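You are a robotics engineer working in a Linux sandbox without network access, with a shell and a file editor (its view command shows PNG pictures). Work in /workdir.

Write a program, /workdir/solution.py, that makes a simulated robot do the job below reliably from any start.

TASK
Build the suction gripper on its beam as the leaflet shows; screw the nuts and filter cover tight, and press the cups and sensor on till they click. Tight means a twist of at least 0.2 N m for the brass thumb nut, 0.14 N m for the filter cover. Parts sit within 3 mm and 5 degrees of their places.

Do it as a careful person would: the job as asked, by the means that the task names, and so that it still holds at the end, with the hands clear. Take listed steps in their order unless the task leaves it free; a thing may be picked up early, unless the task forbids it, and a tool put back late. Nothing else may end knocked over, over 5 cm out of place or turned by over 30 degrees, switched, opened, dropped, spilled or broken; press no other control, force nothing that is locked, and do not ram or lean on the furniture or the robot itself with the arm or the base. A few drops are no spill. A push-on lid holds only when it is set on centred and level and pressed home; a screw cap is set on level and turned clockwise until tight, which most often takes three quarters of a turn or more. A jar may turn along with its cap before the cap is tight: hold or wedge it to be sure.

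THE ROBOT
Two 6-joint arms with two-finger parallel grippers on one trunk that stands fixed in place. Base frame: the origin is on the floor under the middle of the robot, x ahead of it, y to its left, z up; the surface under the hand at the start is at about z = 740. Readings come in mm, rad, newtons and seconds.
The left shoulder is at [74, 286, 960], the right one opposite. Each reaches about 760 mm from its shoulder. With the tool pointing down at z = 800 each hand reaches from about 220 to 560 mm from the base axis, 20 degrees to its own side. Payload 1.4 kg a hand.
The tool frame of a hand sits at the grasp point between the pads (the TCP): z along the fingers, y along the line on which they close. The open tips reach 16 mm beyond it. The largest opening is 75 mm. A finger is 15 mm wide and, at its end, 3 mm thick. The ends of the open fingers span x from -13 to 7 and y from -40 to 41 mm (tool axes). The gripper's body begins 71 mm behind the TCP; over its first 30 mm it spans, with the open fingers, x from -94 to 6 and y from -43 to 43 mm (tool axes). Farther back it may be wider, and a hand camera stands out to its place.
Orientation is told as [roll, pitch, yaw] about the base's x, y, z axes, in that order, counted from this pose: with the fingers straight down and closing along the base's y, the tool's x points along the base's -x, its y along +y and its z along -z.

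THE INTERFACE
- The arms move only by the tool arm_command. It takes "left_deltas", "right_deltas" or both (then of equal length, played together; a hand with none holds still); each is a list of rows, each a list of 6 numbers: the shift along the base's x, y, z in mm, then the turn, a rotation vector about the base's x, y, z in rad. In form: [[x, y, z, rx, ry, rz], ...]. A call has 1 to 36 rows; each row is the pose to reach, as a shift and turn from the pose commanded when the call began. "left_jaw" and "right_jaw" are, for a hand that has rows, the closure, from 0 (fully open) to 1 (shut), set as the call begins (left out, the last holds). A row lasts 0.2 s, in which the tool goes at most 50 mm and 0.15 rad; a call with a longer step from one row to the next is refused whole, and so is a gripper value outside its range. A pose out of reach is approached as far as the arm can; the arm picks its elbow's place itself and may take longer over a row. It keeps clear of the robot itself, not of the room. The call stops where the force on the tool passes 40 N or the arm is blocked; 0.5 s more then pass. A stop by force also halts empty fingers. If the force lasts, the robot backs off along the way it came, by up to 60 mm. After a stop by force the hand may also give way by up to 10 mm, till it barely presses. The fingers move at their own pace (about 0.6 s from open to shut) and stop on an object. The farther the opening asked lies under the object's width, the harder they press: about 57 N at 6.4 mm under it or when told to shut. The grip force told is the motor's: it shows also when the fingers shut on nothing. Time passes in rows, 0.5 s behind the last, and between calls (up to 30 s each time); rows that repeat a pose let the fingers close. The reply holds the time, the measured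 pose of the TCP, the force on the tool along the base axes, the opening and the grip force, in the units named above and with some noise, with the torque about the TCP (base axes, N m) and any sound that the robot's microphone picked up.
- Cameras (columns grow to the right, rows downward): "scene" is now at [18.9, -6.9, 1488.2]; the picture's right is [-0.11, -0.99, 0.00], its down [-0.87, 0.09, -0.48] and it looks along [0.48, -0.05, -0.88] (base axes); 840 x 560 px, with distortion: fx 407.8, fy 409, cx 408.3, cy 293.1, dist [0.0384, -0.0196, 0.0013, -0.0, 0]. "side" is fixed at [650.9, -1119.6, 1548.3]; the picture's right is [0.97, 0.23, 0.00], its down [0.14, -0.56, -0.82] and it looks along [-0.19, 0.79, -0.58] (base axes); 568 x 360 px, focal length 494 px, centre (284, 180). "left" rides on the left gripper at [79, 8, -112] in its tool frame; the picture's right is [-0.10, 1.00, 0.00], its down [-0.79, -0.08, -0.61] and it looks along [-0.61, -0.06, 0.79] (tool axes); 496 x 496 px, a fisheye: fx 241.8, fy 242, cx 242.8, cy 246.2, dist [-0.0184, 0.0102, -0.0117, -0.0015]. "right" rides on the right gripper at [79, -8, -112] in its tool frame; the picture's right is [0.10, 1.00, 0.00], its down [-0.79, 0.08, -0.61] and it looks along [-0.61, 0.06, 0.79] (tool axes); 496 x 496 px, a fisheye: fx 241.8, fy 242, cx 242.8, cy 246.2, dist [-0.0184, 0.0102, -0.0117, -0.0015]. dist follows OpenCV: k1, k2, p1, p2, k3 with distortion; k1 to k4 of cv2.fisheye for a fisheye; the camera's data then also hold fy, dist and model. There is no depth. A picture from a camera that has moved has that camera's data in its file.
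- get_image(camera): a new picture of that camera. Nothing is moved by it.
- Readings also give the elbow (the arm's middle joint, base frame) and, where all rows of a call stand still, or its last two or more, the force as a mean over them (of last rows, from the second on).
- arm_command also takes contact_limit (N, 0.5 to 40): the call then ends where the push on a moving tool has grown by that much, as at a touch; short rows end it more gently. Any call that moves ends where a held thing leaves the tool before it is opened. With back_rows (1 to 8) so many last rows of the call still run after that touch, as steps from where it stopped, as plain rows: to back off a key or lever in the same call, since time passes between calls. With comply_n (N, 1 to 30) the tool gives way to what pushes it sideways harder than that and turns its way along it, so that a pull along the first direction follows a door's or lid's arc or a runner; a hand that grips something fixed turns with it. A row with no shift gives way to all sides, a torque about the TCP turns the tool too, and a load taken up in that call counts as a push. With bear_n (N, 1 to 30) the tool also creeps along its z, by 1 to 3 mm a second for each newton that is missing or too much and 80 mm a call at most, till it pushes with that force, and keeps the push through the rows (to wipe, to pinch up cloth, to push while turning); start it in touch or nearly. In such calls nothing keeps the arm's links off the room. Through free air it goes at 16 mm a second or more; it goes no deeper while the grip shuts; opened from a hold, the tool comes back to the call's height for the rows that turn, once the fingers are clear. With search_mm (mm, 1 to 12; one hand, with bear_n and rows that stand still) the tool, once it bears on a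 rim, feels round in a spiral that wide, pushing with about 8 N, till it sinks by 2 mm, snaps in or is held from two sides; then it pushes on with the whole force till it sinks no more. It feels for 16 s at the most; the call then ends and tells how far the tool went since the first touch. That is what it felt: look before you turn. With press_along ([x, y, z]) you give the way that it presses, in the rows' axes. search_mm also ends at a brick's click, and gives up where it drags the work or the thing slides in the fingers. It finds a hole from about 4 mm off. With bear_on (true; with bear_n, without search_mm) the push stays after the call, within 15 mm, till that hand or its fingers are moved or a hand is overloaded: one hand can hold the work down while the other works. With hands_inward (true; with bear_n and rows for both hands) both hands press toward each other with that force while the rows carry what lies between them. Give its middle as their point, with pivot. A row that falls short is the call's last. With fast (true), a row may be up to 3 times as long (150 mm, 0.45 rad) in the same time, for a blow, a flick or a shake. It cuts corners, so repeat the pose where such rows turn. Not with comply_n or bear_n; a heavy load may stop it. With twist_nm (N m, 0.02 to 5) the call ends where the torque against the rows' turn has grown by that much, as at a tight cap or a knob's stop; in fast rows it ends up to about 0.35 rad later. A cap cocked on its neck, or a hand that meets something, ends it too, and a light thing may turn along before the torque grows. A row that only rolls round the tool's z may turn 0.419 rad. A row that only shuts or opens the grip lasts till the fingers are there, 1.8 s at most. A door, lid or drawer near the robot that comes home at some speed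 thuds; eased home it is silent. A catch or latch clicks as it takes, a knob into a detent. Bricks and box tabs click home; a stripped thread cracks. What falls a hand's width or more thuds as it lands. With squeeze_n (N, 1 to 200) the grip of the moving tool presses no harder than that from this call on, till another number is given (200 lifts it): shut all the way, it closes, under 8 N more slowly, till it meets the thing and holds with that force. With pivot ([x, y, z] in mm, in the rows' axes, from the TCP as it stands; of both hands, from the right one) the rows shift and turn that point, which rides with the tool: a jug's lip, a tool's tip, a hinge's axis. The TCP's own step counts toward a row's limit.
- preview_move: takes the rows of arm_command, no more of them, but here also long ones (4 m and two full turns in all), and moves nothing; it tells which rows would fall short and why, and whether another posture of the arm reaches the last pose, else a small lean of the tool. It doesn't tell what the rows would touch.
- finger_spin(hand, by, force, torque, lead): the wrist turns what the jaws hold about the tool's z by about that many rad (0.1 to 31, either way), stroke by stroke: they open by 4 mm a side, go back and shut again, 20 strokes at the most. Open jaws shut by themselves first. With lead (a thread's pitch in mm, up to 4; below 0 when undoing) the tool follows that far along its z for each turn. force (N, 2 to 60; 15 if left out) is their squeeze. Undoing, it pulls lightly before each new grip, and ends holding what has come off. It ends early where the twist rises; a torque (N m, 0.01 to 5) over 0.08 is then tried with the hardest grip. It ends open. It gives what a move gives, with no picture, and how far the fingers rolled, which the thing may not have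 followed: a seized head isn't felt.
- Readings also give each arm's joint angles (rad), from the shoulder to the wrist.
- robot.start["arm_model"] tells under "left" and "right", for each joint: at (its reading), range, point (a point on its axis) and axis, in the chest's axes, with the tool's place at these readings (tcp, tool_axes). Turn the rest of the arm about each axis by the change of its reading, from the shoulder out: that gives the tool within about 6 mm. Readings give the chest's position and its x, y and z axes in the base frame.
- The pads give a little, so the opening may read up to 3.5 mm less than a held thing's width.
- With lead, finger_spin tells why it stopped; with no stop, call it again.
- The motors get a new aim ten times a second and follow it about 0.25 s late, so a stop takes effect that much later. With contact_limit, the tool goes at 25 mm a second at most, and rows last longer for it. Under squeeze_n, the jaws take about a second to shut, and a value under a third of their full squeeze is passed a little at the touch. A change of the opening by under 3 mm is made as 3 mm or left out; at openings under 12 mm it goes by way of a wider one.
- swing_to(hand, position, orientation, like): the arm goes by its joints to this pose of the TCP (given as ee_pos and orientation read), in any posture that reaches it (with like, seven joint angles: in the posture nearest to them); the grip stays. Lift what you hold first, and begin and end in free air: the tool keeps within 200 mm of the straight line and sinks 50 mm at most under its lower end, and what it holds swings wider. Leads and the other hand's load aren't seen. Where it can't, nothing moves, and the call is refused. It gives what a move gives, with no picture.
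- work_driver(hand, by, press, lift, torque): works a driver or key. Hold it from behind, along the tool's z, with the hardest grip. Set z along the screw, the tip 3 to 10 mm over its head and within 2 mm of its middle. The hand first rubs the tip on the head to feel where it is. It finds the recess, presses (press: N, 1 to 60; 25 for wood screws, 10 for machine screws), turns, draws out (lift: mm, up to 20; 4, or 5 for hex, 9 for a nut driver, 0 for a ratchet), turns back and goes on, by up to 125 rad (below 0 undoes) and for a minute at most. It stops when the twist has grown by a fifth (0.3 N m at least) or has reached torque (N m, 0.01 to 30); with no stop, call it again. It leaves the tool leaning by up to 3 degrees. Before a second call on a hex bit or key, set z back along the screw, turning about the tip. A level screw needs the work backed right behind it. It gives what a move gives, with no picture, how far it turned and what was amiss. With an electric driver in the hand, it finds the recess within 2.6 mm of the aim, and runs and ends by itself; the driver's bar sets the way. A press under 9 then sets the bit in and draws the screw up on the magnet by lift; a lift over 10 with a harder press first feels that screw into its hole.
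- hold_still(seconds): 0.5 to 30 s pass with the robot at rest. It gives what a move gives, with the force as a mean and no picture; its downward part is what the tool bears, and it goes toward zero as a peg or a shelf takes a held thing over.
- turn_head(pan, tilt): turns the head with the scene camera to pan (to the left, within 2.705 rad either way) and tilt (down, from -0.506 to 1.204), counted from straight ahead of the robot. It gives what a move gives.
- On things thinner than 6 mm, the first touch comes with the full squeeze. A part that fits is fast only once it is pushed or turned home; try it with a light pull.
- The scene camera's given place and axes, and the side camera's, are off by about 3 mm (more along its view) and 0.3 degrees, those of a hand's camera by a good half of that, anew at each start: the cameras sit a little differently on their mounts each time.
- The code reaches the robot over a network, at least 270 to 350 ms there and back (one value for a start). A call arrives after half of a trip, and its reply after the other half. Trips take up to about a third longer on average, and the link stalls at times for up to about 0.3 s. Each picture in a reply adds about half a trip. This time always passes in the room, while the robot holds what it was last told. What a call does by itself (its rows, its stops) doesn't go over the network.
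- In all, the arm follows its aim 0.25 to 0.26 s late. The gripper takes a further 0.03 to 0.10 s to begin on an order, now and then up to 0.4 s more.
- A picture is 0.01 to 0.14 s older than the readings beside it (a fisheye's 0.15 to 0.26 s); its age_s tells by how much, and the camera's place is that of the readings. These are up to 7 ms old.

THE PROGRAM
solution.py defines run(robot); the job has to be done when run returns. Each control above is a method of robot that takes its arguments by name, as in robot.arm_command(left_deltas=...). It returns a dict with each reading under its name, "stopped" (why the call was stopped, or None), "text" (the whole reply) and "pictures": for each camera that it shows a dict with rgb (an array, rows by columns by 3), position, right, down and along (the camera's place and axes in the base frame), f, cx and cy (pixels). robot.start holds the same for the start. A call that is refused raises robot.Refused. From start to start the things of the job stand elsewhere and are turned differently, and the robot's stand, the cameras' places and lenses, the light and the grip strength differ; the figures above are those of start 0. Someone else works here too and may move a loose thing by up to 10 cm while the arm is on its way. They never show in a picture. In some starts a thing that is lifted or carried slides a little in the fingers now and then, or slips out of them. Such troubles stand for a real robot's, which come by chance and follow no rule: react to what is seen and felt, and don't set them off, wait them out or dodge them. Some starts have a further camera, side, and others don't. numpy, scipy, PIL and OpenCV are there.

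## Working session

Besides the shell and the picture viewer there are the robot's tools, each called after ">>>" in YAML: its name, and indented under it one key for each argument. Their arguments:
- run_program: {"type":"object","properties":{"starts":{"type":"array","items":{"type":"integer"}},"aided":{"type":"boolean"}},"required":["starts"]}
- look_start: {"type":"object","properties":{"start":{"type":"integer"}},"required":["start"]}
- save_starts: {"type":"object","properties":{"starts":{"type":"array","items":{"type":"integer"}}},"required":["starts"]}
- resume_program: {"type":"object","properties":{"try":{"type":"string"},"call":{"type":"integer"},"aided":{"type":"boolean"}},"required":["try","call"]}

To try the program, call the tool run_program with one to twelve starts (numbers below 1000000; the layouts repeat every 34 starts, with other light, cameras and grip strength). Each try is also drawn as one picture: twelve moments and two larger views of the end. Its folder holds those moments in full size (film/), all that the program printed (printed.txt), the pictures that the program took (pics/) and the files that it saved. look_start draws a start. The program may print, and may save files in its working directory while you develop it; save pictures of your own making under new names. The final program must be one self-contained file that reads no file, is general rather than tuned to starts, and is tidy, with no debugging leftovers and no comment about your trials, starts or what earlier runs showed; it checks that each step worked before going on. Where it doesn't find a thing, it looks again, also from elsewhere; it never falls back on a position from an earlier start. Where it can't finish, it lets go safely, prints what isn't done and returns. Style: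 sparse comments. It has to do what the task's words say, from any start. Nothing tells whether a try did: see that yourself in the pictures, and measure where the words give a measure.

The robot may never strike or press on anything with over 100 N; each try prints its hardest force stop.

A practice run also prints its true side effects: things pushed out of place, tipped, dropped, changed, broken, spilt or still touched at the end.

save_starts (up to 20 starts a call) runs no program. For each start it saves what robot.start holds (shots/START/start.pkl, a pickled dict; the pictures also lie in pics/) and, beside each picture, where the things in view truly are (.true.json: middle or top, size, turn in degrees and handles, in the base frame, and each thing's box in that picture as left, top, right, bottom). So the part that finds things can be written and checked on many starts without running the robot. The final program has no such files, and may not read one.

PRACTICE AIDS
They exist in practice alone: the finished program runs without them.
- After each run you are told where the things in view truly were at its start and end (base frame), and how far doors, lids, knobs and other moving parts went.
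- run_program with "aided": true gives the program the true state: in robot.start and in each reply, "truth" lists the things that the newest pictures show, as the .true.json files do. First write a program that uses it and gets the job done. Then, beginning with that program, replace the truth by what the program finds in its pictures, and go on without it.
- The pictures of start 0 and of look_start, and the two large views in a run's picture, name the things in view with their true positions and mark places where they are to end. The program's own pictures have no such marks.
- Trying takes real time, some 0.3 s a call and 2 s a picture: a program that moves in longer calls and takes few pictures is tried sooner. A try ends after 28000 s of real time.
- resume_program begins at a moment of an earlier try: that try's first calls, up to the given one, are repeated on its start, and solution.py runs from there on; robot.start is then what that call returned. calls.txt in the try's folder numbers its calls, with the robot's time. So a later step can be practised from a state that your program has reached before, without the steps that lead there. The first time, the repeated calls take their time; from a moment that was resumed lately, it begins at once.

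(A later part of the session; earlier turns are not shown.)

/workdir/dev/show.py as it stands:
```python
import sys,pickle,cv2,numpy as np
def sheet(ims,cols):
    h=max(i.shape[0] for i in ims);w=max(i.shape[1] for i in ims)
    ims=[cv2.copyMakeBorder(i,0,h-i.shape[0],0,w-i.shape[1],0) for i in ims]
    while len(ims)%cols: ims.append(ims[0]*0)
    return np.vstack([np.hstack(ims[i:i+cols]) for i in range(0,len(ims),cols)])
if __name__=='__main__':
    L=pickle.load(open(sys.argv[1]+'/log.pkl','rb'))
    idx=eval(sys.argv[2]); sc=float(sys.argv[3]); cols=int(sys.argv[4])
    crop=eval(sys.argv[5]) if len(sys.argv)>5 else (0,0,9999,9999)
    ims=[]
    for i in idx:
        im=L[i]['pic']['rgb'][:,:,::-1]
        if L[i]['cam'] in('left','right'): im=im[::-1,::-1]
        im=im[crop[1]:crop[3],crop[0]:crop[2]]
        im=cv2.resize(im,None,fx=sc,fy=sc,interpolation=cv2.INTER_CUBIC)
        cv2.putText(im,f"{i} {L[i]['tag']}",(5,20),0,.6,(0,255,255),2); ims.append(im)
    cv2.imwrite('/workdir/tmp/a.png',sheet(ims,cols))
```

```bash
cd /workdir; grep -n "===== .*cup" runs/034_start0/log.txt | head -20; awk '$1>=560 && $1<=800' runs/034_start0/log.txt | cut -c1-230 | head -150
```

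```text
434: 628 1828.0 =====   0.1 cup       at [ 543. -430.] tilt 0 right h((0, 0, 13), None, 0) o39 pick(-15,20) -> SEAT [ 550. -157.] (15,20)
496: 725 2021.3 =====   0.1 cup       at [ 572. -244.] tilt 0 right h((0, 0, 13), None, 0) o39 pick(7,20) -> SEAT [ 550. -157.] (15,20)
639: 927 2392.5 =====   0.1 cup       at [402. 170.] tilt 0 left h((0, 0, 13), None, 0) o39 pick(-22,20) -> SEAT [549. 119.] (-22,20)
729:1049 2631.2 =====   0.1 cup       at [359.  80.] tilt 0 left h((0, 0, 13), None, 0) o39 pick(-38,20) -> SEAT [550. 119.] (-22,20)
801:1142 2823.1 =====   0.2 cup       at [ 246. -139.] tilt 0 right h((0, 0, 13), None, 0) o39 pick(60,20) -> SEAT [550. -65.] (22,20)
880:1255 3051.6 =====   0.5 cup       at [414.  28.] tilt 0 left h((0, 0, 13), None, 0) o39 pick(-7,20) -> SEAT [550. 119.] (-22,20)
929:1338 3227.7 =====   0.5 cup       at [413.  29.] tilt 0 left h((0, 0, 13), None, 0) o39 pick(-7,20) -> SEAT [550. 119.] (-22,20)
943:1350 3249.8 ===== unload   3.1 cup       at [414.  27.] tilt 2 left h((0, 0, 13), None, 0) o37 pick(-3,20) -> [330.  142.5] (-30,20)
949:1354 3256.8 ===== unload   3.1 cup       at [412.  27.] tilt 1 left h((0, 0, 13), None, 0) o37 pick(-2,20) -> [330.  142.5] (-30,20)
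955:1358 3263.8 ===== unload   3.1 cup       at [411.  27.] tilt 1 left h((0, 0, 13), None, 0) o37 pick(-1,15) -> [330.  142.5] (-30,15)
962:1362 3270.7 ===== unload   3.1 cup       at [408.  27.] tilt 1 left h((0, 0, 13), None, 0) o37 pick(-1,15) -> [330.  142.5] (-30,15)
969:1366 3277.7 ===== unload   3.1 cup       at [407.  27.] tilt 1 left h((0, 0, 13), None, 0) o37 pick(-1,15) -> [330.  142.5] (-30,15)
975:1370 3284.8 ===== unload   3.1 cup       at [405.  27.] tilt 1 left h((0, 0, 13), None, 0) o37 pick(-1,15) -> [330.  142.5] (-30,15)
980:1374 3291.7 ===== unload   3.1 cup       at [404.  28.] tilt 1 left h((0, 0, 13), None, 0) o37 pick(-1,15) -> [330.  142.5] (-30,15)
985:1378 3298.7 ===== unload   3.1 cup       at [404.  28.] tilt 1 left h((0, 0, 13), None, 0) o37 pick(-1,15) -> [330.  142.5] (-30,15)
991:1382 3305.7 ===== unload   3.1 cup       at [403.  28.] tilt 2 left h((0, 0, 13), None, 0) o37 pick(-1,15) -> [330.  142.5] (-30,15)
997:1386 3312.8 ===== unload   3.1 cup       at [403.  28.] tilt 3 left h((0, 0, 13), None, 0) o37 pick(-1,15) -> [330.  142.5] (-30,15)
1003:1390 3320.0 ===== unload   3.2 cup       at [403.  28.] tilt 3 left h((0, 0, 13), None, 0) o37 pick(-1,10) -> [330.  142.5] (-30,10)
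1009:1394 3327.3 ===== unload   3.2 cup       at [403.  28.] tilt 4 left h((0, 0, 13), None, 0) o37 pick(-1,10) -> [330.  142.5] (-30,10)
1015:1398 3334.6 ===== unload   3.2 cup       at [402.  29.] tilt 5 left h((0, 0, 13), None, 0) o37 pick(-1,10) -> [330.  142.5] (-30,10)
 561 1555.0 look right 0.71 [-0.14  0.27 -0.2   0.03  0.04  0.06]
 561 1555.0   measure nut 0.52 103 [-0.24 -0.3   5.4   0.26 -0.08 -0.  ]
 563 1568.5 stroke -119.14 [ 0.93 -1.66 19.05] [-1.4 -0.8  0.5] 0.06 24.8 5.4
 565 1581.4 stroke -119.07 [ 0.14 -0.79 18.49] [1.3 0.1 1.3] 0.06 24.0 5.07
 568 1584.1 look right 0.71 [-0.15  0.05 -0.02  0.01  0.06  0.01]
 568 1584.1   measure nut 0.56 104 [-0.23 -0.31  4.49  0.04  0.29 -0.  ]
 570 1598.0 stroke -118.92 [ 0.35 -1.84 18.13] [ 1.4 -1.1  0.5] 0.03 24.0 4.49
 572 1610.1 stroke -119.18 [ 2.14 -4.34 18.62] [-0.5 -0.6 -0.2] 0.06 23.8 4.16
 574 1622.2 stroke -118.85 [ 1.11 -2.32 17.29] [ 0.8 -0.2  0.5] 0.02 24.8 3.83
 576 1634.8 stroke -119.06 [ 0.5  -2.53 16.62] [-1.  -0.6 -0.5] 0.06 24.3 3.5
 579 1637.5 look right 0.72 [ 0.15  0.1  -0.26  0.02 -0.03 -0.03]
 579 1637.5   measure nut 0.54 103 [-0.3  -0.43  3.45 -0.12  0.34 -0.  ]
 581 1651.8 stroke -119.55 [ 1.41 -2.54 17.27] [-0.5 -1.3 -0.3] -0.0 23.6 3.45
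 583 1664.3 stroke -118.96 [ 0.76 -1.56 16.57] [ 0.4 -1.  -0.1] 0.0 24.5 3.12
 585 1676.4 stroke -118.9 [ 1.29 -1.66 16.06] [2.3 1.1 0.7] 0.04 24.7 2.79
 587 1689.8 stroke -119.0 [ 1.5  -1.98 17.24] [-1.2 -2.6  0.2] 0.03 23.8 2.46
 590 1692.5 look right 0.71 [ 0.17  0.   -0.22  0.01 -0.02 -0.06]
 590 1692.5   measure nut 0.52 107 [-0.29 -0.38  2.11 -0.29  0.44 -0.  ]
 592 1706.8 stroke -119.55 [ 1.4  -3.27 15.88] [ 0.8 -0.4 -0.8] -0.02 23.8 2.11
 594 1719.8 stroke -119.18 [ 1.36 -3.01 15.14] [-0.7 -0.1 -1.9] 0.04 24.7 1.78
 596 1733.5 stroke -119.36 [ 0.81 -2.11 14.48] [ 1.1 -0.3 -0.8] 0.06 24.5 1.45
 598 1746.4 stroke -119.31 [ 0.26 -2.21 15.01] [2.5 0.5 0.6] 0.01 23.8 1.12
 601 1749.1 look right 0.67 [-0.48  0.48  0.1   0.06  0.07  0.16]
 601 1749.1   measure nut 0.46 112 [-0.38 -0.42  0.82 -0.46  0.21 -0.  ]
 603 1762.2 stroke -118.91 [-0.15 -1.27 15.02] [-1.4 -0.8 -0.3] 0.04 24.5 0.82
 605 1775.9 stroke -119.8 [-0.14 -1.01 14.65] [-1.8 -1.7 -0.3] 0.01 24.8 0.49
 607 1790.5 stroke -118.83 [ 0.9  -1.13 15.18] [ 0.2 -0.3  0.1] 0.07 24.7 0.16
 609 1798.3    ! stopped=stopped in row 8 (right hand): the torque grew by the amount asked; the commanded pose is now the measured one stopped in row 8 (right hand)=the torque grew by the amount asked; the commanded pose is now t
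 609 1798.3 stroke -4.32 [-0.85  2.23 12.69] [-3.3 -0.9 -0.1] -0.11 24.8 0
 612 1801.0 look right 0.53 [ 0.24 -1.17  0.26 -0.21 -0.1  -0.09]
 612 1801.0   measure nut 0.42 111 [-0.05 -0.54 -0.87 -0.44  0.97 -0.  ]
 621 1817.9   tighten [ 4.   -2.91] 0.32 [ 5.07 -1.87 -0.23] 23.8
 622 1819.6   tighten [ 8.   -6.27] 0.39 [ 4.26 -1.83 -2.01] 23.8
 623 1821.2   tighten [12.   -9.96] 0.47 [ 5.46 -1.73 -0.11] 23.8
 624 1822.9   tighten [ 16.   -13.56] 0.56 [-1.   -3.84 -0.11] 23.8
 628 1828.0 look right 0.74 [ 0.08 -0.17  0.61  0.03 -0.04 -0.06]
 628 1828.0   measure nut 0.52 109 [-0.04 -0.49 -0.79 -0.39  0.77 -0.  ]
 628 1828.0 checkpoint cpu 32
 628 1828.0 =====   0.1 cup       at [ 543. -430.] tilt 0 right h((0, 0, 13), None, 0) o39 pick(-15,20) -> SEAT [ 550. -157.] (15,20)
 630 1832.7 look right 0.0 [ 0.  0.  0. -0. -0.  0.]
 630 1832.7   refit cup 0.84 96 [-1.45  1.28 -0.99 -0.    0.    0.  ] [ 542.91 -430.13  751.5 ]
 632 1835.7 look right 0.0 [ 0.  0.  0. -0. -0. -0.]
 632 1835.7   refit cup 0.56 141 [-0.43 -1.4  -0.21 -0.    0.   -0.  ] [ 541.45 -428.85  750.51]
 633 1838.3 at grasp [-0.31  0.85 -0.64 -0.11  0.2   0.44]
 634 1840.3 closed 19.0 3.3 [([542.0, -432.0, 751.0], 1, -37.0, [740.0, 763.0])]
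 637 1846.3 look right 0.75 [ 0.17  0.62  0.33  0.12 -0.1   0.07]
 637 1846.3   parent 0.31 221 [-0.   -0.29 -0.01  0.03 -0.    0.69]
 637 1846.3   held cup 0.36 93 [-0.1   0.24 -0.03  0.09  0.11  0.  ] 19.0
 637 1846.3   slid? 0.42 93 [ 1.14  0.62 -0.81  0.6  -1.76 -0.  ]
 637 1846.3    absent? cup [ 549.32 -156.73  845.54] 0.36 93.0 1.0
 643 1855.0 look right 0.72 [ 0.63 -0.25  0.6   0.01 -0.26 -0.09]
 643 1855.0   parent 0.39 206 [ 0.03 -0.11 -0.    0.01  0.01 -0.59]
 643 1855.0   held cup 0.46 93 [0.48 0.39 0.75 0.18 0.04 0.  ] 19.0
 643 1855.0   slid? 0.49 89 [ 1.    0.54  0.4   0.35 -0.62  0.01]
 644 1857.1 hover [0.6 0. ] [ 1.29  0.14 10.87] [-0.1   0.58] [([549.0, -160.0, 837.0], 1, -8.0, [825.0, 848.0])]
 645 1861.2 twirl cup [0.72 1.34 6.58] [5.12 0.18 0.8 ] 18.9
 653 1872.2 look right 0.72 [ 0.41 -0.33  0.62 -0.03 -0.18  0.11]
 653 1872.2   parent 0.46 207 [ 0.02 -0.22 -0.01  0.02  0.02 -0.43]
 653 1872.2   held cup 0.08 91 [ 0.42 -0.5   0.31 -0.09 -0.    0.  ] 18.9
 653 1872.2   slid? 0.44 84 [ 2.02  0.43  2.81  1.15 -5.54  0.08]
 657 1878.7 hover [-1.4  0. ] [-1.19  0.07  9.36] [-4.98 -0.22] [([543.0, -161.0, 835.0], 11, -19.0, [822.0, 849.0])]
 658 1882.9 twirl cup [-5.3   2.24 -1.46] [3.06 0.22 1.3 ] 21.6
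 659 1882.9 look right 0.72 [-0.55 -0.   -0.18 -0.01  0.18  0.02]
 659 1882.9   parent 0.45 204 [-0.02 -0.15 -0.    0.02  0.    0.08]
 659 1882.9   held cup 0.13 85 [ 0.65 -0.17  0.58  0.    0.1   0.  ] 21.6
 659 1882.9   slid? 0.14 88 [ 0.41  0.07  0.57 -0.85  3.    0.02]
 659 1882.9    absent? cup [ 542.9  -157.06  822.3 ] 0.13 85.31 0.0
 659 1882.9 TROUBLE Trouble('the cup is not in the fingers')
 661 1887.3 checkpoint cpu 33
 663 1889.2 look right 0.75 [ 0.9   0.2   0.43  0.17 -0.37 -0.17]
 665 1894.0 look right 0.64 [ 0.52 -0.21 -0.86  0.05  0.    0.15]
 667 1901.0 look right 0.7 [-0.44  0.9   0.59  0.14  0.02  0.12]
 669 1905.0 look right 0.79 [-0.98 -0.13 -0.1  -0.06  0.44  0.17]
 671 1908.2 look right 0.7 [ 0.97 -0.13  0.34  0.11 -0.47 -0.17]
 673 1912.1 look right 0.81 [-0.47 -0.36 -0.2  -0.23  0.32  0.09]
 675 1916.3 look right 0.76 [-0.15 -0.84  0.09 -0.13  0.06 -0.11]
 677 1921.9 look right 0.75 [-1.06  0.27 -0.18  0.    0.3   0.16]
 679 1925.5 look right 0.74 [ 0.42  0.78  0.47  0.18 -0.14 -0.05]
 681 1929.4 look right 0.74 [-0.29  0.38 -0.51 -0.05  0.1   0.23]
 684 1936.9 look left 0.81 [ 0.22  0.16 -0.04  0.09 -0.04  0.1 ]
 686 1940.1 look left 0.77 [ 0.63 -0.04  0.31 -0.09 -0.32  0.12]
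 688 1943.9 look left 0.78 [-0.19  0.17 -0.17  0.12  0.16 -0.  ]
 690 1947.9 look left 0.74 [ 0.35 -0.27  0.34 -0.1  -0.14 -0.02]
 692 1953.6 look left 0.72 [-0.27 -0.35 -0.28 -0.04  0.03 -0.08]
 694 1957.2 look left 0.7 [-0.07 -1.14  0.27 -0.24  0.01 -0.08]
 696 1961.0 look left 0.74 [-0.19 -0.28 -0.43 -0.01  0.08 -0.05]
 698 1965.1 look left 0.8 [ 0.2   0.14  0.22  0.01 -0.14  0.2 ]
 700 1968.3 look left 0.74 [ 0.08 -0.04  0.06 -0.02 -0.05 -0.07]
 702 1972.1 look left 0.89 [-0.31 -0.11 -0.3   0.04  0.22 -0.14]
 704 1976.1 look left 0.68 [ 0.25  0.12  0.23 -0.01 -0.12  0.06]
 706 1981.8 look left 0.78 [-0.31 -0.42 -0.2  -0.08  0.08 -0.09]
 708 1985.4 look left 0.71 [-0.4  -0.4   0.09 -0.12  0.13 -0.01]
 710 1989.2 look left 0.71 [-0.22 -0.73 -0.59 -0.11  0.08 -0.02]
 713 1996.8 look right 0.79 [-0.62  0.19 -0.23  0.07  0.36 -0.02]
 715 2000.0 look right 0.76 [ 0.54 -0.23  0.06 -0.07 -0.31 -0.16]
 717 2003.8 look right 0.86 [-0.47 -0.16 -0.05 -0.19  0.33  0.1 ]
 719 2008.0 look right 0.71 [ 0.42 -1.51  0.38 -0.24 -0.14 -0.23]
 721 2013.7 look right 0.79 [-0.27  0.25  0.32  0.07  0.03  0.05]
 723 2017.5 look right 0.75 [ 0.04  0.46  0.4   0.14 -0.08 -0.05]
 725 2021.3 look right 0.75 [-0.05 -0.09 -0.12 -0.07  0.04  0.04]
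 725 2021.3 =====   0.1 cup       at [ 572. -244.] tilt 0 right h((0, 0, 13), None, 0) o39 pick(7,20) -> SEAT [ 550. -157.] (15,20)
 728 2028.5 look right 0.58 [ 0.47 -0.82 -0.22 -0.04 -0.1  -0.19]
 728 2028.5   refit cup 0.82 96 [ 0.56  0.12 -0.01 -0.   -0.    0.  ] [ 571.98 -243.92  751.5 ]
 730 2031.3 look right 0.55 [ 0.13  0.6   0.3   0.09 -0.02  0.  ]
 730 2031.3   refit cup 0.59 137 [-0.03 -0.51 -0.14 -0.   -0.    0.  ] [ 572.54 -243.8   751.49]
 735 2039.8 at grasp [ 0.16  0.17  0.53 -0.16  0.13 -0.18]
 736 2041.8 closed 20.2 1.4 [([572.0, -248.0, 752.0], 1, 80.0, [740.0, 763.0])]
 739 2046.3 look right 0.7 [-0.2   0.86 -0.07  0.1   0.01  0.17]
 739 2046.3   parent 0.14 205 [ 0.   -0.05 -0.    0.    0.   -0.13]
 739 2046.3   held cup 0.36 94 [ 0.15  0.06  0.21 -0.    0.03  0.  ] 20.2
 739 2046.3   slid? 0.41 88 [ 0.87  0.27 -0.32  0.73 -2.69 -0.  ]
 739 2046.3    absent? cup [ 553.23 -154.05  846.78] 0.36 94.0 1.0
 744 2053.4 look right 0.65 [ 0.47 -1.42  0.38 -0.18 -0.12 -0.06]
 744 2053.4   parent 0.4 207 [-0.    0.32  0.01 -0.02  0.01 -0.37]
 744 2053.4   held cup 0.37 93 [ 0.1   0.1   0.16 -0.09 -0.24 -0.  ] 20.2
 744 2053.4   slid? 0.45 86 [ 0.91  0.34 -0.3   0.78 -3.05  0.02]
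 744 2053.4    absent? cup [ 550.66 -159.71  834.76] 0.37 93.0 1.0
 745 2055.6 hover [-0.2  0. ] [ 0.34 -0.38  9.83] [-0.25 -0.18] [([550.0, -160.0, 834.0], 1, 87.0, [823.0, 846.0])]
 746 2059.7 twirl cup [-0.9  -0.68  2.72] [6.32 0.79 0.2 ] 20.7
 747 2059.7 look right 0.7 [-0.25 -0.06 -0.33 -0.03  0.08 -0.  ]
 747 2059.7   parent 0.39 209 [ 0.02 -0.25 -0.    0.03  0.01  0.59]
 747 2059.7   held cup 0.33 88 [ 0.06  0.43  0.25  0.02 -0.33 -0.  ] 20.7
 747 2059.7   slid? 0.38 83 [-0.1   0.25  0.46  0.61 -2.14 -0.01]
 747 2059.7    absent? cup [ 548.66 -158.65  827.06] 0.33 88.0 1.0
 747 2059.7 ONPIN cup right [-1.34 -0.24  2.22] [ 0.17 -0.12] [([548.0, -161.0, 827.0], 1, 87.0, [815.0, 838.0])]
 751 2065.7 look right 0.76 [ 0.08 -0.06  0.31 -0.01 -0.07  0.04]
 751 2065.7   measure cup 0.79 99 [ 0.15 -0.44  0.02  0.9   0.59  0.  ]
 751 2065.7 checkpoint cpu 38
 751 2065.7 press cup right [15. 20.]
 754 2069.8 look right 0.76 [-0.15 -0.06 -0.01 -0.02  0.03  0.  ]
 757 2075.7   force 6 [-1.27 -0.55 22.03] [-0.79  0.31  2.48]
 758 2077.2   force 9 [-1.4  -0.56 21.55] [1.69 0.33 5.46]
 759 2078.6   force 12 [-0.34 -0.52 20.49] [ 1.98 -0.45  8.47]
 760 2080.1   force 15 [ 0.02 -0.51 16.49] [ 1.6  -0.25  8.94]
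 761 2081.5   force 18 [ 1.4  -0.47 13.41] [-0.27  0.02 11.44]
 762 2083.0   force 21 [ 1.78 -0.46 13.  ] [ 0.23 -0.1  14.82]
 763 2084.4   force 24 [ 2.61 -0.44 11.6 ] [-1.5  -0.04 17.68]
 764 2085.9   force 27 [ 0.83 -0.49  9.56] [ 0.99  0.11 19.76]
 765 2087.3   force 30 [ 0.54 -0.5   7.64] [ 0.45 -0.11 23.12]
 766 2088.8   force 33 [ 0.58 -0.5   4.35] [ 2.17  0.72 24.62]
 767 2090.2    ! stopped=stopped in row 3 (right hand): the arm was blocked (hand on something outside); the commanded pose is now the measured one stopped in row 3 (right hand)=the arm was blocked (hand on something outside); the
 767 2090.2   force 36 [ 7.15 -0.67 12.4 ] [ 1.45  0.66 26.31]
 771 2096.8 look right 0.75 [ 0.34  0.23  0.57  0.08 -0.17  0.  ]
 771 2096.8   measure cup 0.59 121 [ 0.23 -0.45  0.32  1.01  0.56  0.  ]
 771 2096.8 pressed False 0.32 [([549.0, -161.0, 827.0], 0, 89.0, [815.0, 838.0])]
 773 2099.3 look right 0.74 [-0.39  0.19 -0.11  0.02  0.12  0.01]
 775 2104.0 look right 0.62 [ 0.78 -1.29 -0.11 -0.1  -0.2  -0.12]
 777 2110.9 look right 0.71 [ 0.45  0.36  0.92  0.11 -0.22 -0.  ]
 777 2110.9 examine cup 0.66 [-0.06 -0.85  0.86 -0.85 -0.35 -0.  ]
 777 2110.9 TROUBLE Trouble('the cup did not click')
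```

```bash
cd /workdir; for r in runs/0{1,2,3}*_start0; do f=$r/log.txt; [ -f $f ] || f=$r/printed.txt; echo "$r $(wc -l < $f) cup:$(grep -ci cup $f) snap:$(grep -ci snap $f) last: $(tail -1 $r/calls.txt | cut -c1-40)"; done; ls -lt dev/builds | head -40
```

```text
runs/010_start0 5 cup:0 snap:0 last: 3 6.6 s get_image
runs/011_start0 71 cup:0 snap:0 last: 236 406.3 s arm_command
runs/012_start0 84 cup:0 snap:0 last: 74 157.3 s arm_command
runs/013_start0 38 cup:0 snap:0 last: 107 222.9 s get_image
runs/014_start0 75 cup:0 snap:0 last: 158 370.6 s arm_command
runs/015_start0 8 cup:0 snap:0 last: 203 215.0 s preview_move
runs/016_start0 15 cup:0 snap:0 last: 75 162.4 s arm_command
runs/017_start0 38 cup:0 snap:0 last: 110 235.6 s get_image
runs/018_start0 12 cup:0 snap:0 last: 80 170.0 s arm_command
runs/019_start0 45 cup:0 snap:0 last: 129 298.5 s arm_command
runs/020_start0 57 cup:0 snap:0 last: 166 315.3 s arm_command
runs/021_start0 52 cup:0 snap:0 last: 195 447.8 s get_image
runs/022_start0 71 cup:0 snap:0 last: 191 440.2 s arm_command
runs/023_start0 64 cup:0 snap:0 last: 230 485.8 s get_image
runs/024_start0 31 cup:0 snap:0 last: 223 561.5 s arm_command
runs/025_start0 39 cup:5 snap:0 last: 295 702.3 s arm_command
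runs/026_start0 53 cup:5 snap:0 last: 110 329.8 s arm_command
runs/027_start0 91 cup:6 snap:0 last: 92 188.7 s arm_command
runs/028_start0 62 cup:5 snap:0 last: 281 673.0 s get_image
runs/029_start0 34 cup:2 snap:0 last: 262 622.9 s arm_command
runs/030_start0 27 cup:3 snap:0 last: 255 614.2 s get_image
runs/031_start0 95 cup:2 snap:1 last: 363 801.6 s get_image
runs/032_start0 62 cup:0 snap:0 last: 436 988.0 s get_image
runs/034_start0 1038 cup:167 snap:1 last: 1416 3369.7 s arm_command
total 1224
drwxr-xr-x 2 agent agent   4096 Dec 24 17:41 __pycache__
-rw-r--r-- 1 agent agent 112510 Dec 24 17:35 be8262790.py
-rw-r--r-- 1 agent agent 112507 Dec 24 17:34 be655ba77.py
-rw-r--r-- 1 agent agent  42792 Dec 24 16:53 bb26b7898.py
-rw-r--r-- 1 agent agent  45023 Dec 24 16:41 bd198f52b.py
-rw-r--r-- 1 agent agent  44545 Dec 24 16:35 b82d34bdf.py
-rw-r--r-- 1 agent agent  43251 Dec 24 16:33 b2d75f524.py
-rw-r--r-- 1 agent agent  43061 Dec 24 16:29 b9b34a46a.py
-rw-r--r-- 1 agent agent  43502 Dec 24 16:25 b6ceb97e4.py
-rw-r--r-- 1 agent agent  43283 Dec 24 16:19 b8a2d8cbd.py
-rw-r--r-- 1 agent agent  42248 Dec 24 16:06 b37a72a24.py
-rw-r--r-- 1 agent agent  41731 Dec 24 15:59 bb1acbdbe.py
-rw-r--r-- 1 agent agent  42102 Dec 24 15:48 b0f36b0b9.py
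-rw-r--r-- 1 agent agent  41796 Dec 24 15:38 b8376d167.py
-rw-r--r-- 1 agent agent  42371 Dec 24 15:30 bc21f0e9c.py
-rw-r--r-- 1 agent agent  41704 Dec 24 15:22 b5ba8adb4.py
-rw-r--r-- 1 agent agent  41701 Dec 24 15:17 b8a655427.py
-rw-r--r-- 1 agent agent  41505 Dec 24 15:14 b1323b2dc.py
-rw-r--r-- 1 agent agent  41499 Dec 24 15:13 b20125806.py
-rw-r--r-- 1 agent agent  41770 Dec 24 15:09 b16d2da08.py
-rw-r--r-- 1 agent agent  41772 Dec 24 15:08 b9cab8633.py
-rw-r--r-- 1 agent agent  40580 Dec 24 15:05 ba30fa402.py
-rw-r--r-- 1 agent agent  40536 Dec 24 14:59 b930f4428.py
-rw-r--r-- 1 agent agent  40769 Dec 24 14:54 b8e2b7c11.py
-rw-r--r-- 1 agent agent  40050 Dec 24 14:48 b24856e7a.py
-rw-r--r-- 1 agent agent  41005 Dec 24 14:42 be85ca52a.py
```

```bash
cd /workdir; for n in 029 030 031; do echo == $n; cut -c1-200 runs/${n}_start0/log.txt | grep -v "look" | tail -60; done; echo; sed -n '/^def run/,$p' dev/builds/bd198f52b.py | head -80
```

```text
== 029
 238  590.9 hover [0.74 0.4  9.98] tilt [-0.5  -0.23] F [-0.33 -0.55  0.  ] 12.9
 239  595.0  twirl [0.51 0.48 8.95] tilt [-0.34 -0.31] F [ 5.66 -0.05  4.3 ] 12.9
 240  596.6 press 6 [0.17 0.37 8.16] tilt [-0.17 -0.33] F [1.35 0.4  4.45] 12.9
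 241  596.6 on left 0.72 [ 0.01 -0.18 -0.05 -0.02 -0.05  0.03]
 241  596.6 [([549.0, 116.0, 833.0], 1, 133.0, [822.0, 845.0])] [([493.0, 115.0, 799.0], 0, -88.0, [775.0, 822.0])]
 242  598.9 press 9 [-0.5   0.19  6.86] tilt [-0.1 -0.4] F [2.09 0.52 6.18] 12.9
 243  598.9 on left 0.67 [ 0.86 -0.37  0.42 -0.06 -0.27  0.  ]
 243  598.9 [([550.0, 116.0, 832.0], 1, 133.0, [821.0, 844.0])] [([494.0, 115.0, 799.0], 1, -88.0, [774.0, 823.0])]
 244  601.1 press 12 [0.69 0.13 6.31] tilt [-0.35 -0.34] F [0.71 0.73 7.93] 12.9
 245  601.1 on left 0.61 [ 0.34 -0.12  0.12 -0.03 -0.14 -0.01]
 245  601.1 [([550.0, 116.0, 832.0], 1, 133.0, [820.0, 843.0])] [([494.0, 115.0, 799.0], 2, -88.0, [773.0, 824.0])]
 246  603.3 press 15 [1.61 0.89 4.05] tilt [-0.55 -0.53] F [-0.57  0.15 11.  ] 12.9
 247  603.3 on left 0.5 [ 0.95 -0.34  0.54 -0.08 -0.26  0.  ]
 247  603.3 [([551.0, 116.0, 830.0], 1, 133.0, [819.0, 842.0])] [([495.0, 115.0, 799.0], 4, -88.0, [771.0, 827.0])]
 248  605.5 press 18 [2.17 1.22 3.49] tilt [-0.68 -0.6 ] F [-2.09  0.58 14.14] 12.9
 249  605.5 on left 0.52 [ 0.48 -0.25  0.12 -0.05 -0.14 -0.01]
 249  605.5 [([551.0, 116.0, 830.0], 1, 133.0, [819.0, 842.0])] [([495.0, 115.0, 799.0], 4, -88.0, [771.0, 827.0])]
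 250  607.8 press 21 [2.58 1.13 3.55] tilt [-0.77 -0.56] F [-1.41  0.56 17.45] 12.9
 251  607.8 on left 0.51 [ 0.07 -0.07 -0.08 -0.02 -0.04 -0.01]
 251  607.8 [([551.0, 116.0, 830.0], 1, 133.0, [819.0, 842.0])] [([495.0, 115.0, 799.0], 4, -88.0, [771.0, 827.0])]
 252  610.0 press 24 [1.3  1.07 1.77] tilt [-0.49 -0.66] F [-0.91  0.37 20.22] 12.9
 253  610.0 on left 0.52 [ 1.02 -0.33  0.71 -0.08 -0.26  0.01]
 253  610.0 [([551.0, 116.0, 830.0], 1, 133.0, [819.0, 842.0])] [([495.0, 115.0, 799.0], 4, -88.0, [771.0, 827.0])]
 254  612.2 press 28 [0.34 1.1  0.88] tilt [-0.34 -0.72] F [-1.13  0.13 24.19] 12.9
 255  612.2 on left 0.52 [ 1.81 -0.6   1.23 -0.14 -0.42  0.01]
 255  612.2 [([551.0, 116.0, 830.0], 1, 133.0, [819.0, 842.0])] [([495.0, 115.0, 799.0], 4, -88.0, [771.0, 827.0])]
 256  614.3 ease 12 [5.64 1.18 4.94] tilt [-1.4  -0.35] F [ 0.84  0.63 12.2 ] 12.9
 257  615.5 ease 6 [6.44 1.19 5.32] tilt [-1.56 -0.29] F [ 0.88 -0.95  6.7 ] 12.9
 258  616.8 ease 0 [7.62 1.15 8.25] tilt [-1.81 -0.18] F [-0.67  0.07  1.1 ] 12.9
 259  618.2 relaxed [7.67 1.15 8.75] tilt [-1.81 -0.18] F [-3.23  0.07  0.63] 12.9
 261  619.7 open left 0.0 [ 0.  0.  0.  0. -0. -0.]
 261  619.7    cup cup 0.05 139 [-0.08 -0.05 -0.36  0.02 -0.09 -0.  ] sd [0.95 0.74 1.14 1.09 1.11 0.01] at [549.3  119.99 813.21]
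 261  619.7 cup height [-0.08 -0.05 -0.36] [([547.0, 112.0, 830.0], 28, 128.0, [813.0, 847.0])]
 262  622.9 checkpoint
== 030
 236  588.9 light [-0.32 -0.7  10.45] tilt [-0.17 -0.02] F [-0.52  0.01  0.07] 20.4 1.4
 237  588.9 light left 0.69 [-0.01 -0.02  0.11 -0.01 -0.05 -0.01]
 237  588.9    parent cross arm 0.56 206 [ 0.01  0.09 -0.01 -0.02  0.01 -0.04] sd [0.22 0.12 0.1  0.17 0.17 0.17] at [493.11 118.25 774.6 ]
 237  588.9 [([548.0, 116.0, 833.0], 4, 132.0, [821.0, 845.0])] [([493.0, 115.0, 798.0], 0, -88.0, [775.0, 822.0])]
 237  588.9 light [-0.3  -0.79 10.58] tilt [-0.22 -0.02] F [-0.52  0.01  0.07] 20.4 1.4
 237  588.9    held cup 0.24 89 [-0.43 -0.23 -0.33  0.28 -0.13  0.  ] at [548.42 119.24 823.8 ]
 244  598.2 hover left 0.67 [-0.26 -0.35 -0.09 -0.07  0.02  0.07]
 244  598.2    parent cross arm 0.49 204 [ 0.04  0.56 -0.02 -0.07  0.01 -0.24] sd [0.23 0.13 0.1  0.17 0.17 0.18] at [493.15 118.81 774.58]
 244  598.2 [([549.0, 116.0, 833.0], 4, 133.0, [821.0, 846.0])] [([493.0, 115.0, 798.0], 0, -88.0, [775.0, 822.0])]
 244  598.2 hover [ 1.1  -0.94 10.15] tilt [-0.64 -0.2 ] F [-0.55 -0.52  0.3 ] 20.4 2.2
 248  603.2 hover left 0.7 [-0.03 -0.24  0.19 -0.04 -0.03  0.01]
 248  603.2    parent cross arm 0.55 206 [ 0.02 -0.19  0.    0.01  0.02  0.27] sd [0.22 0.12 0.1  0.17 0.17 0.17] at [493.17 118.61 774.58]
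 248  603.2 [([549.0, 117.0, 833.0], 5, 132.0, [821.0, 846.0])] [([493.0, 115.0, 798.0], 0, -88.0, [775.0, 822.0])]
 248  603.2 hover [ 0.63 -0.26 10.09] tilt [-0.71 -0.58] F [-1.4  -0.83  0.5 ] 20.4 0.5
 250  607.8 twirl left 0.68 [-0.18  0.15 -0.29 -0.01  0.05  0.08]
 250  607.8    parent cross arm 0.52 206 [ 0.05 -0.52  0.02  0.05  0.   -0.07] sd [0.21 0.13 0.1  0.17 0.17 0.18] at [493.21 118.09 774.6 ]
 250  607.8 [([549.0, 117.0, 827.0], 4, 128.0, [815.0, 839.0])] [([493.0, 115.0, 798.0], 0, -88.0, [775.0, 822.0])]
 250  607.8 twirl [-1.51 -0.27  3.57] tilt [ 0.12 -0.62] F [7.11 1.23 1.1 ] 21.1 4.9
 250  607.8 checkpoint
 253  611.3 open left 0.69 [ 0.04  0.08  0.04 -0.01 -0.02  0.05]
 253  611.3    parent cross arm 0.54 207 [ 0.01  0.02 -0.   -0.01  0.01 -0.12] sd [0.21 0.12 0.1  0.17 0.16 0.16] at [493.23 118.11 774.6 ]
 253  611.3 [([549.0, 117.0, 827.0], 0, 128.0, [815.0, 838.0])] [([493.0, 115.0, 798.0], 0, -88.0, [775.0, 822.0])]
 253  611.3 open [-1.51 -0.19  3.38] tilt [ 0.17 -0.62] F [-0.86  0.02 -0.38] 30.1 0.0
 255  613.9 open left 0.71 [ 0.23 -0.02  0.4  -0.04 -0.07  0.04]
 255  613.9    cup cup 0.64 129 [ 0.27  0.06  0.95 -0.05  0.16  0.  ] sd [0.79 0.44 0.77 1.21 1.61 0.01] at [549.83 119.89 814.47]
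 255  613.9 cup height [0.27 0.06 0.95] [([549.0, 117.0, 827.0], 0, 128.0, [815.0, 838.0])]
 255  613.9 checkpoint
== 031
 288  662.0 cal right 0.76 [ 0.65 -1.28  0.41 -0.06 -0.07 -0.06]
 290  667.6 cal right 0.78 [0.08 1.45 0.33 0.14 0.01 0.17]
 292  672.2 cal right 0.75 [-0.48  0.56 -0.53 -0.09  0.05  0.31]
 294  676.2 over right 0.57 [ 2.63  0.29  1.98  0.07 -0.35 -0.11]
 294  676.2    over filter 0.52 111 [ 3.25  7.65  0.    0.   -0.    0.  ] sd [0.35 0.27 0.01 0.01 0.01 0.01] at [ 622.25 -162.35  740.  ]
 296  679.1 near right 0.0 [ 0.  0.  0. -0. -0.  0.]
 296  679.1    near filter 0.05 114 [-0.5  -0.28 -0.    0.   -0.   -0.  ] sd [1.07 0.77 0.01 0.01 0.01 0.01] at [ 621.75 -162.63  740.  ]
 296  679.1    free z [-0.19 -0.16 -0.16]
 299  684.8 at grasp [-0.28 -0.31 -0.12  0.19 -0.73  0.  ]
 300  686.8 closed 15.6 9.3 [ 0.34 -0.15  0.38  0.22 -0.86  0.01]
 301  689.3 opening 15.6
 303  693.0 aim right 0.75 [ 0.48 -1.97  0.43  0.01 -0.05 -0.56]
 303  693.0    free [-0.5   0.16  0.97 -0.04  0.03  0.  ]
 303  693.0    held filter 0.26 74 [ 0.32  0.21  0.47 -0.04  0.06  0.  ] at [ 489.54 -220.76  816.15]
 303  693.0 off [-4.12 -3.04 21.35]
 305  695.6 aim right 0.59 [-1.03  1.31 -0.45 -0.03  0.15  0.37]
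 305  695.6    free [-0.44  0.2   0.96 -0.04  0.03  0.  ]
 305  695.6    held filter 0.26 74 [ 0.33  0.22  0.49 -0.05  0.06  0.  ] at [ 491.45 -216.32  811.71]
 305  695.6 off [-2.21  1.4  16.91]
 309  702.0 hover [ 0.48 -0.03 16.38] tilt [-0.07  0.64] F [ 1.71 -0.12 -1.1 ] 15.6
 310  705.3  twirl [ 0.99 -1.   13.5 ] tilt [-0.38  0.19] F [2.61 0.32 0.6 ] 15.6
 314  712.1 hover [-1.69  0.03 17.2 ] tilt [0.37 0.03] F [1.89 0.86 0.6 ] 15.6
 315  715.4  twirl [-4.16  0.01 14.3 ] tilt [0.59 0.07] F [2.33 0.47 4.5 ] 15.6
 319  722.2 hover [ 2.54 -0.03 16.97] tilt [-0.09  0.06] F [ 0.46 -0.8   0.6 ] 15.6
 320  725.4  twirl [ 0.78 -0.11  9.58] tilt [0.4  0.11] F [3.66 0.53 0.4 ] 15.6
 321  727.5 down [ 0.14 -0.23 -0.88] tilt [0.31 0.02] F [-0.2  -0.28  5.79] 15.6
 322  729.1 press 6 [ 0.14 -0.23 -0.87] tilt [0.31 0.02] F [0.78 0.05 5.97] 15.6
 323  730.8 press 10 [ 0.14 -0.23 -0.88] tilt [0.31 0.02] F [ 0.2  -0.15  7.68] 15.6
 324  732.4 press 14 [-0.98 -0.24 -2.27] tilt [0.53 0.06] F [ 1.41  0.1  10.93] 15.6
 325  734.1 relaxed [ 1.14 -0.23 -0.51] tilt [ 0.14 -0.02] F [-0.48  0.16  2.89] 15.6
 328  738.0 open right 0.76 [ 0.62  0.22  1.13  0.06 -0.14 -0.06]
 328  738.0    filter filter 0.58 109 [ 0.01 -0.27  0.24  0.24  0.17 -0.  ] sd [0.84 0.35 0.9  0.95 1.05 0.01] at [ 493.68 -217.99  795.04]
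 328  738.0 height [ 0.01 -0.27  0.24] [([492.0, -221.0, 806.0], 0, -151.0, [795.0, 817.0])]
 328  738.0 checkpoint
 330  742.3 over right 0.63 [ 1.5   0.29  0.94  0.22 -0.29 -0.06]
 330  742.3    over cover 0.83 153 [-0.13  1.32  0.   -0.    0.    0.  ] sd [0.21 0.16 0.01 0.01 0.01 0.01] at [ 360.24 -369.24  740.  ]
 332  745.2 near right 0.8 [-0.35 -0.02 -0.28  0.08  0.09 -0.08]
 332  745.2    near cover 0.76 137 [-0.92 -0.74  0.    0.    0.   -0.  ] sd [0.25 0.15 0.01 0.01 0.01 0.01] at [ 359.32 -369.98  740.  ]
 332  745.2    free z [-0.53  0.08  0.53]
 335  750.7 at grasp [ 0.4   0.76 -0.41  0.06  0.08  0.21]
 336  752.7 closed 30.4 22.3 [ 0.36  0.6  -0.41  0.01  0.1   0.19]
 337  755.2 opening 30.4
 339  758.9 aim right 0.74 [-1.26  1.97 -0.39  0.08  0.25  0.41]
 339  758.9    free [ 0.47  0.22  0.06 -0.01  0.01  0.  ]
 339  758.9    held cover 0.8 72 [ 0.26  0.17  0.25 -0.01  0.    0.  ] at [ 490.86 -214.66  829.04]
 339  758.9 off [-2.8   3.06 40.54]
 341  761.5 aim right 0.48 [ 1.29 -0.21  0.99  0.12 -0.27 -0.29]
 341  761.5    free [ 0.6   0.3  -0.01  0.06  0.03  0.  ]
 341  761.5    held cover 0.82 73 [ 0.28  0.2   0.28  0.04 -0.03  0.  ] at [ 496.14 -216.81  823.47]
 341  761.5 off [ 2.47  0.91 34.97]
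 344  767.7 checkpoint
 349  774.9 hover [0.86 0.16 8.37] tilt [-0.12 -0.05] F [ 0.84  0.15 -0.1 ] 30.4
 350  778.0  twirl [0.01 0.16 6.81] tilt [ 0.04 -0.02] F [2.9  0.26 4.3 ] 30.4
 352  781.9 hover [-1.8  -0.06  7.76] tilt [0.05 0.04] F [ 0.96 -0.28 -0.9 ] 30.4
 353  785.0  twirl [-2.63 -0.06  5.74] tilt [0.19 0.07] F [2.11 0.41 4.7 ] 30.4
 360  796.1 hover [1.99 0.12 8.7 ] tilt [ 0.24 -0.22] F [1.42 1.05 0.  ] 30.4
 361  799.2  twirl [-0.57  0.8   5.29] tilt [ 0.42 -0.08] F [ 3.4  -0.34  4.6 ] 30.4
 362  801.2 not in
 363  801.2 on right 0.72 [ 0.65 -0.93  0.84 -0.04 -0.13 -0.19]
 363  801.2 checkpoint

def run(robot):
    robot=TAP[0]=Tap(robot);j=load(robot,'031_start0/ck363.pkl')
    a=j.arms['right'];b,hold=j.held
    seat=lambda:j.beam.T@pose(None,(0,FILTER_Y,48.5))
    c=seat()[:3,3];h0=az(a,c)
    def G(h,z): return tool_pose(np.r_[c[:2],z],h,rad(15))@pose(None,-GRIP)
    def see():
        v=look(j,a,'open');refit(j,v,b,[1,1,3,.03,.03,1e-4],(5,3,2,2),'cover');note('cover at',b.p-c,np.degrees(b.T[:2,2]))
    b.T=a.tool@hold
    T=a.tool;twirl(a,shifted(T,np.r_[(c-b.p)[:2],0]),b.p,1,5,[.3,-.3,.3]);note('twirled',(a.tool@hold)[:3,3]-c,a.force)
    a.grip(0);a.grip(46);see()
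    for k in range(8):
        h=yaw_of(a.tool);z=b.p[2]+24
        stroke(a,G(h,z),c,h0+rad(60)-h,46,1);h=yaw_of(a.tool)
        r=stroke(a,G(h,z),c,h0-rad(60)-h,0,5,down=3,squeeze_n=20,twist_nm=.15);note('turned',np.degrees(yaw_of(a.tool)-h),'grip pt',apply(a.tool,GRIP)-c,'F',a.force,a.reply['right_torque'],a.opening,a.reply['right_grip_force'])
        a.grip(0,rows=2);a.grip(46);see()
        if r['stopped']: break
    h=yaw_of(a.tool);z=b.p[2]+24;stroke(a,G(h,z),c,h0+rad(30)-h,46,1)
    save(j)
    a.grip(0,rows=6,squeeze_n=200);T0=a.tool
    for ang in list(range(4,25,4))+[30]:
        cmds,goal,way=a.commands_for([turned(T0,-rad(ang),c)])
        r=a.send(cmds*4);note(ang,'turned',np.degrees(yaw_of(a.tool)-yaw_of(T0)),'F',a.force,r['right_torque'],'about',(np.array(r['right_torque'])+np.cross(a.tool[:3,3]-c,a.force)*1e-3)[2],a.opening)
        if r['stopped'] or r['right_torque'][2]>.55: break
    a.grip(0);a.grip(46);see();a.glide(raised(a.tool,50),speed=80,free=False);save(j)
    # sensor
    s=pickle.load(open('/workdir/tmp/refined.pkl','rb'))[1][-1];b=Body(SHAPES['sensor'],s.T.copy());b.kind='sensor';b.T[2,3]=749;j.parts.append(b)
    up=b.T[:3,2];hd=np.arctan2(up[1],up[0]);note('lens heading',np.degrees(hd),np.degrees(az(a,b.p)))
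    def Gp(): 
        up=b.T[:3,2];return tool_pose(apply(b.T,[0,0,20])+UP*4,np.arctan2(up[1],up[0]),rad(-25))@pose(None,-GRIP)
    note('slack',a.slack(Gp()))
    travel(a,raised(Gp(),45),opening=52);v=look(j,a,'over');refit(j,v,b,[8,8,.01,1e-4,1e-4,.1],(12,8,5,3,2,2),'over')
    a.glide(raised(Gp(),12),speed=80);v=look(j,a,'near');refit(j,v,b,[2,2,.01,1e-4,1e-4,.03],tag='near')
    a.glide(Gp(),speed=50);a.settle(Gp());a.grip(0,rows=6,squeeze_n=30);note('closed',a.opening);hold=inv(a.tool)@b.T;hold[1,3]=0
    a.glide(raised(a.tool,60),speed=80)
    S=pose(rz(hd),(400,-330,740));T=S@pose(ry(rad(0)))@inv(hold)
    T=min((pose(rz(hd+k)@ry(rad(u)),(400,-330,740))@inv(hold) for k in(0,np.pi) for u in(-18,18)),key=lambda T:abs(wrap(yaw_of(T)-hd))*5+abs(T[2,2]+.7))
    P=T@hold;low=apply(P,corners((-9,9),(-17,17),(0,30)))[:,2].min();T=raised(T,740.5-low)
    note('put',T[:3,2],a.slack(T),'cam',apply(T,[95,0,-122]))
    a.glide(raised(T,50));a.glide(raised(T,4),speed=60);v=look(j,a,'held',(b,hold));refit(j,v,b,[1,1,1,.03,.03,.03],(4,3,2,2),'held')
    dip(a,b.p,4,2);note('dip',a.force,(a.tool@hold)[:3,3]);a.grip(0);a.grip(52,rows=4)
    b.T=pose(rz(yaw_of(a.tool@hold)),np.r_[(a.tool@hold)[:2,3],740])
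    a.glide(raised(a.tool,30),speed=60,free=False);v=look(j,a,'open');refit(j,v,b,[6,6,.01,1e-4,1e-4,.1],(12,8,5,3,2,2),'stood');save(j)
```

```bash
cd /workdir; cat dev/sv.py; ls runs/034_start0/v | grep -E "^0(63|64|65|73|74|75)"; python3 dev/sv.py runs/034_start0 "0632_refit* 0643_held* 0653_held* 0659_held* 0744_held* 0747_held*" 5 3 110 raw
```

```text
"""sv.py RUN "glob,glob" [k] [cols] [crop around first body, px] : overlays of saved views -> tmp/a.png"""
import sys,glob;sys.path.insert(0,'/workdir/dev')
from prog import *
from show import sheet
k=float(sys.argv[3]) if len(sys.argv)>3 else 2;cols=int(sys.argv[4]) if len(sys.argv)>4 else 3;crop=int(sys.argv[5]) if len(sys.argv)>5 else 0
ims=[]
for f in sorted(sum((glob.glob(f'/workdir/runs/{sys.argv[1]}/v/{g}.pkl') for g in sys.argv[2].split(',')),[])):
    v,Ts,shapes,others=pickle.load(open(f,'rb'));v.image=v.image.astype(np.float32);B=[Body(s[0],T,s[1]) if isinstance(s,tuple) else Body(s,T) for s,T in zip(shapes,Ts)]
    im=overlay(v,B if len(sys.argv)<7 else [],[o for o in others if all(norm(o.p-b.p)>1e-6 for b in B)],k)
    if crop:
        u=v.project(apply(B[0].T,B[0].shape.centre));u=(v.lens.size-1-u if v.lens.fisheye else u)
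        im=cv2.getRectSubPix(im,(int(2*crop*k),int(2*crop*k)),tuple(float(x) for x in k*u))
    cv2.putText(im,f.split('/')[-1][:-4],(5,18),0,.6,(0,255,255),2);ims.append(im)
cv2.imwrite('/workdir/tmp/a.png',sheet(ims,cols))
0630_refit.pkl
0632_refit.pkl
0637_held.pkl
0643_held.pkl
0653_held.pkl
0659_held.pkl
0730_refit.pkl
0739_held.pkl
0744_held.pkl
0747_held.pkl
0751_measure.pklTraceback (most recent call last):
  File "/workdir/dev/sv.py", line 14, in <module>
    cv2.imwrite('/workdir/tmp/a.png',sheet(ims,cols))
                                     ~~~~~^^^^^^^^^^
  File "/workdir/dev/show.py", line 3, in sheet
    h=max(i.shape[0] for i in ims);w=max(i.shape[1] for i in ims)
ValueError: max() iterable argument is empty
```

```bash
cd /workdir; python3 dev/sv.py 034_start0 "0632_refit*,0643_held*,0653_held*,0659_held*,0744_held*,0747_held*" 4.5 3 62 raw
```

```text
(no output)
```

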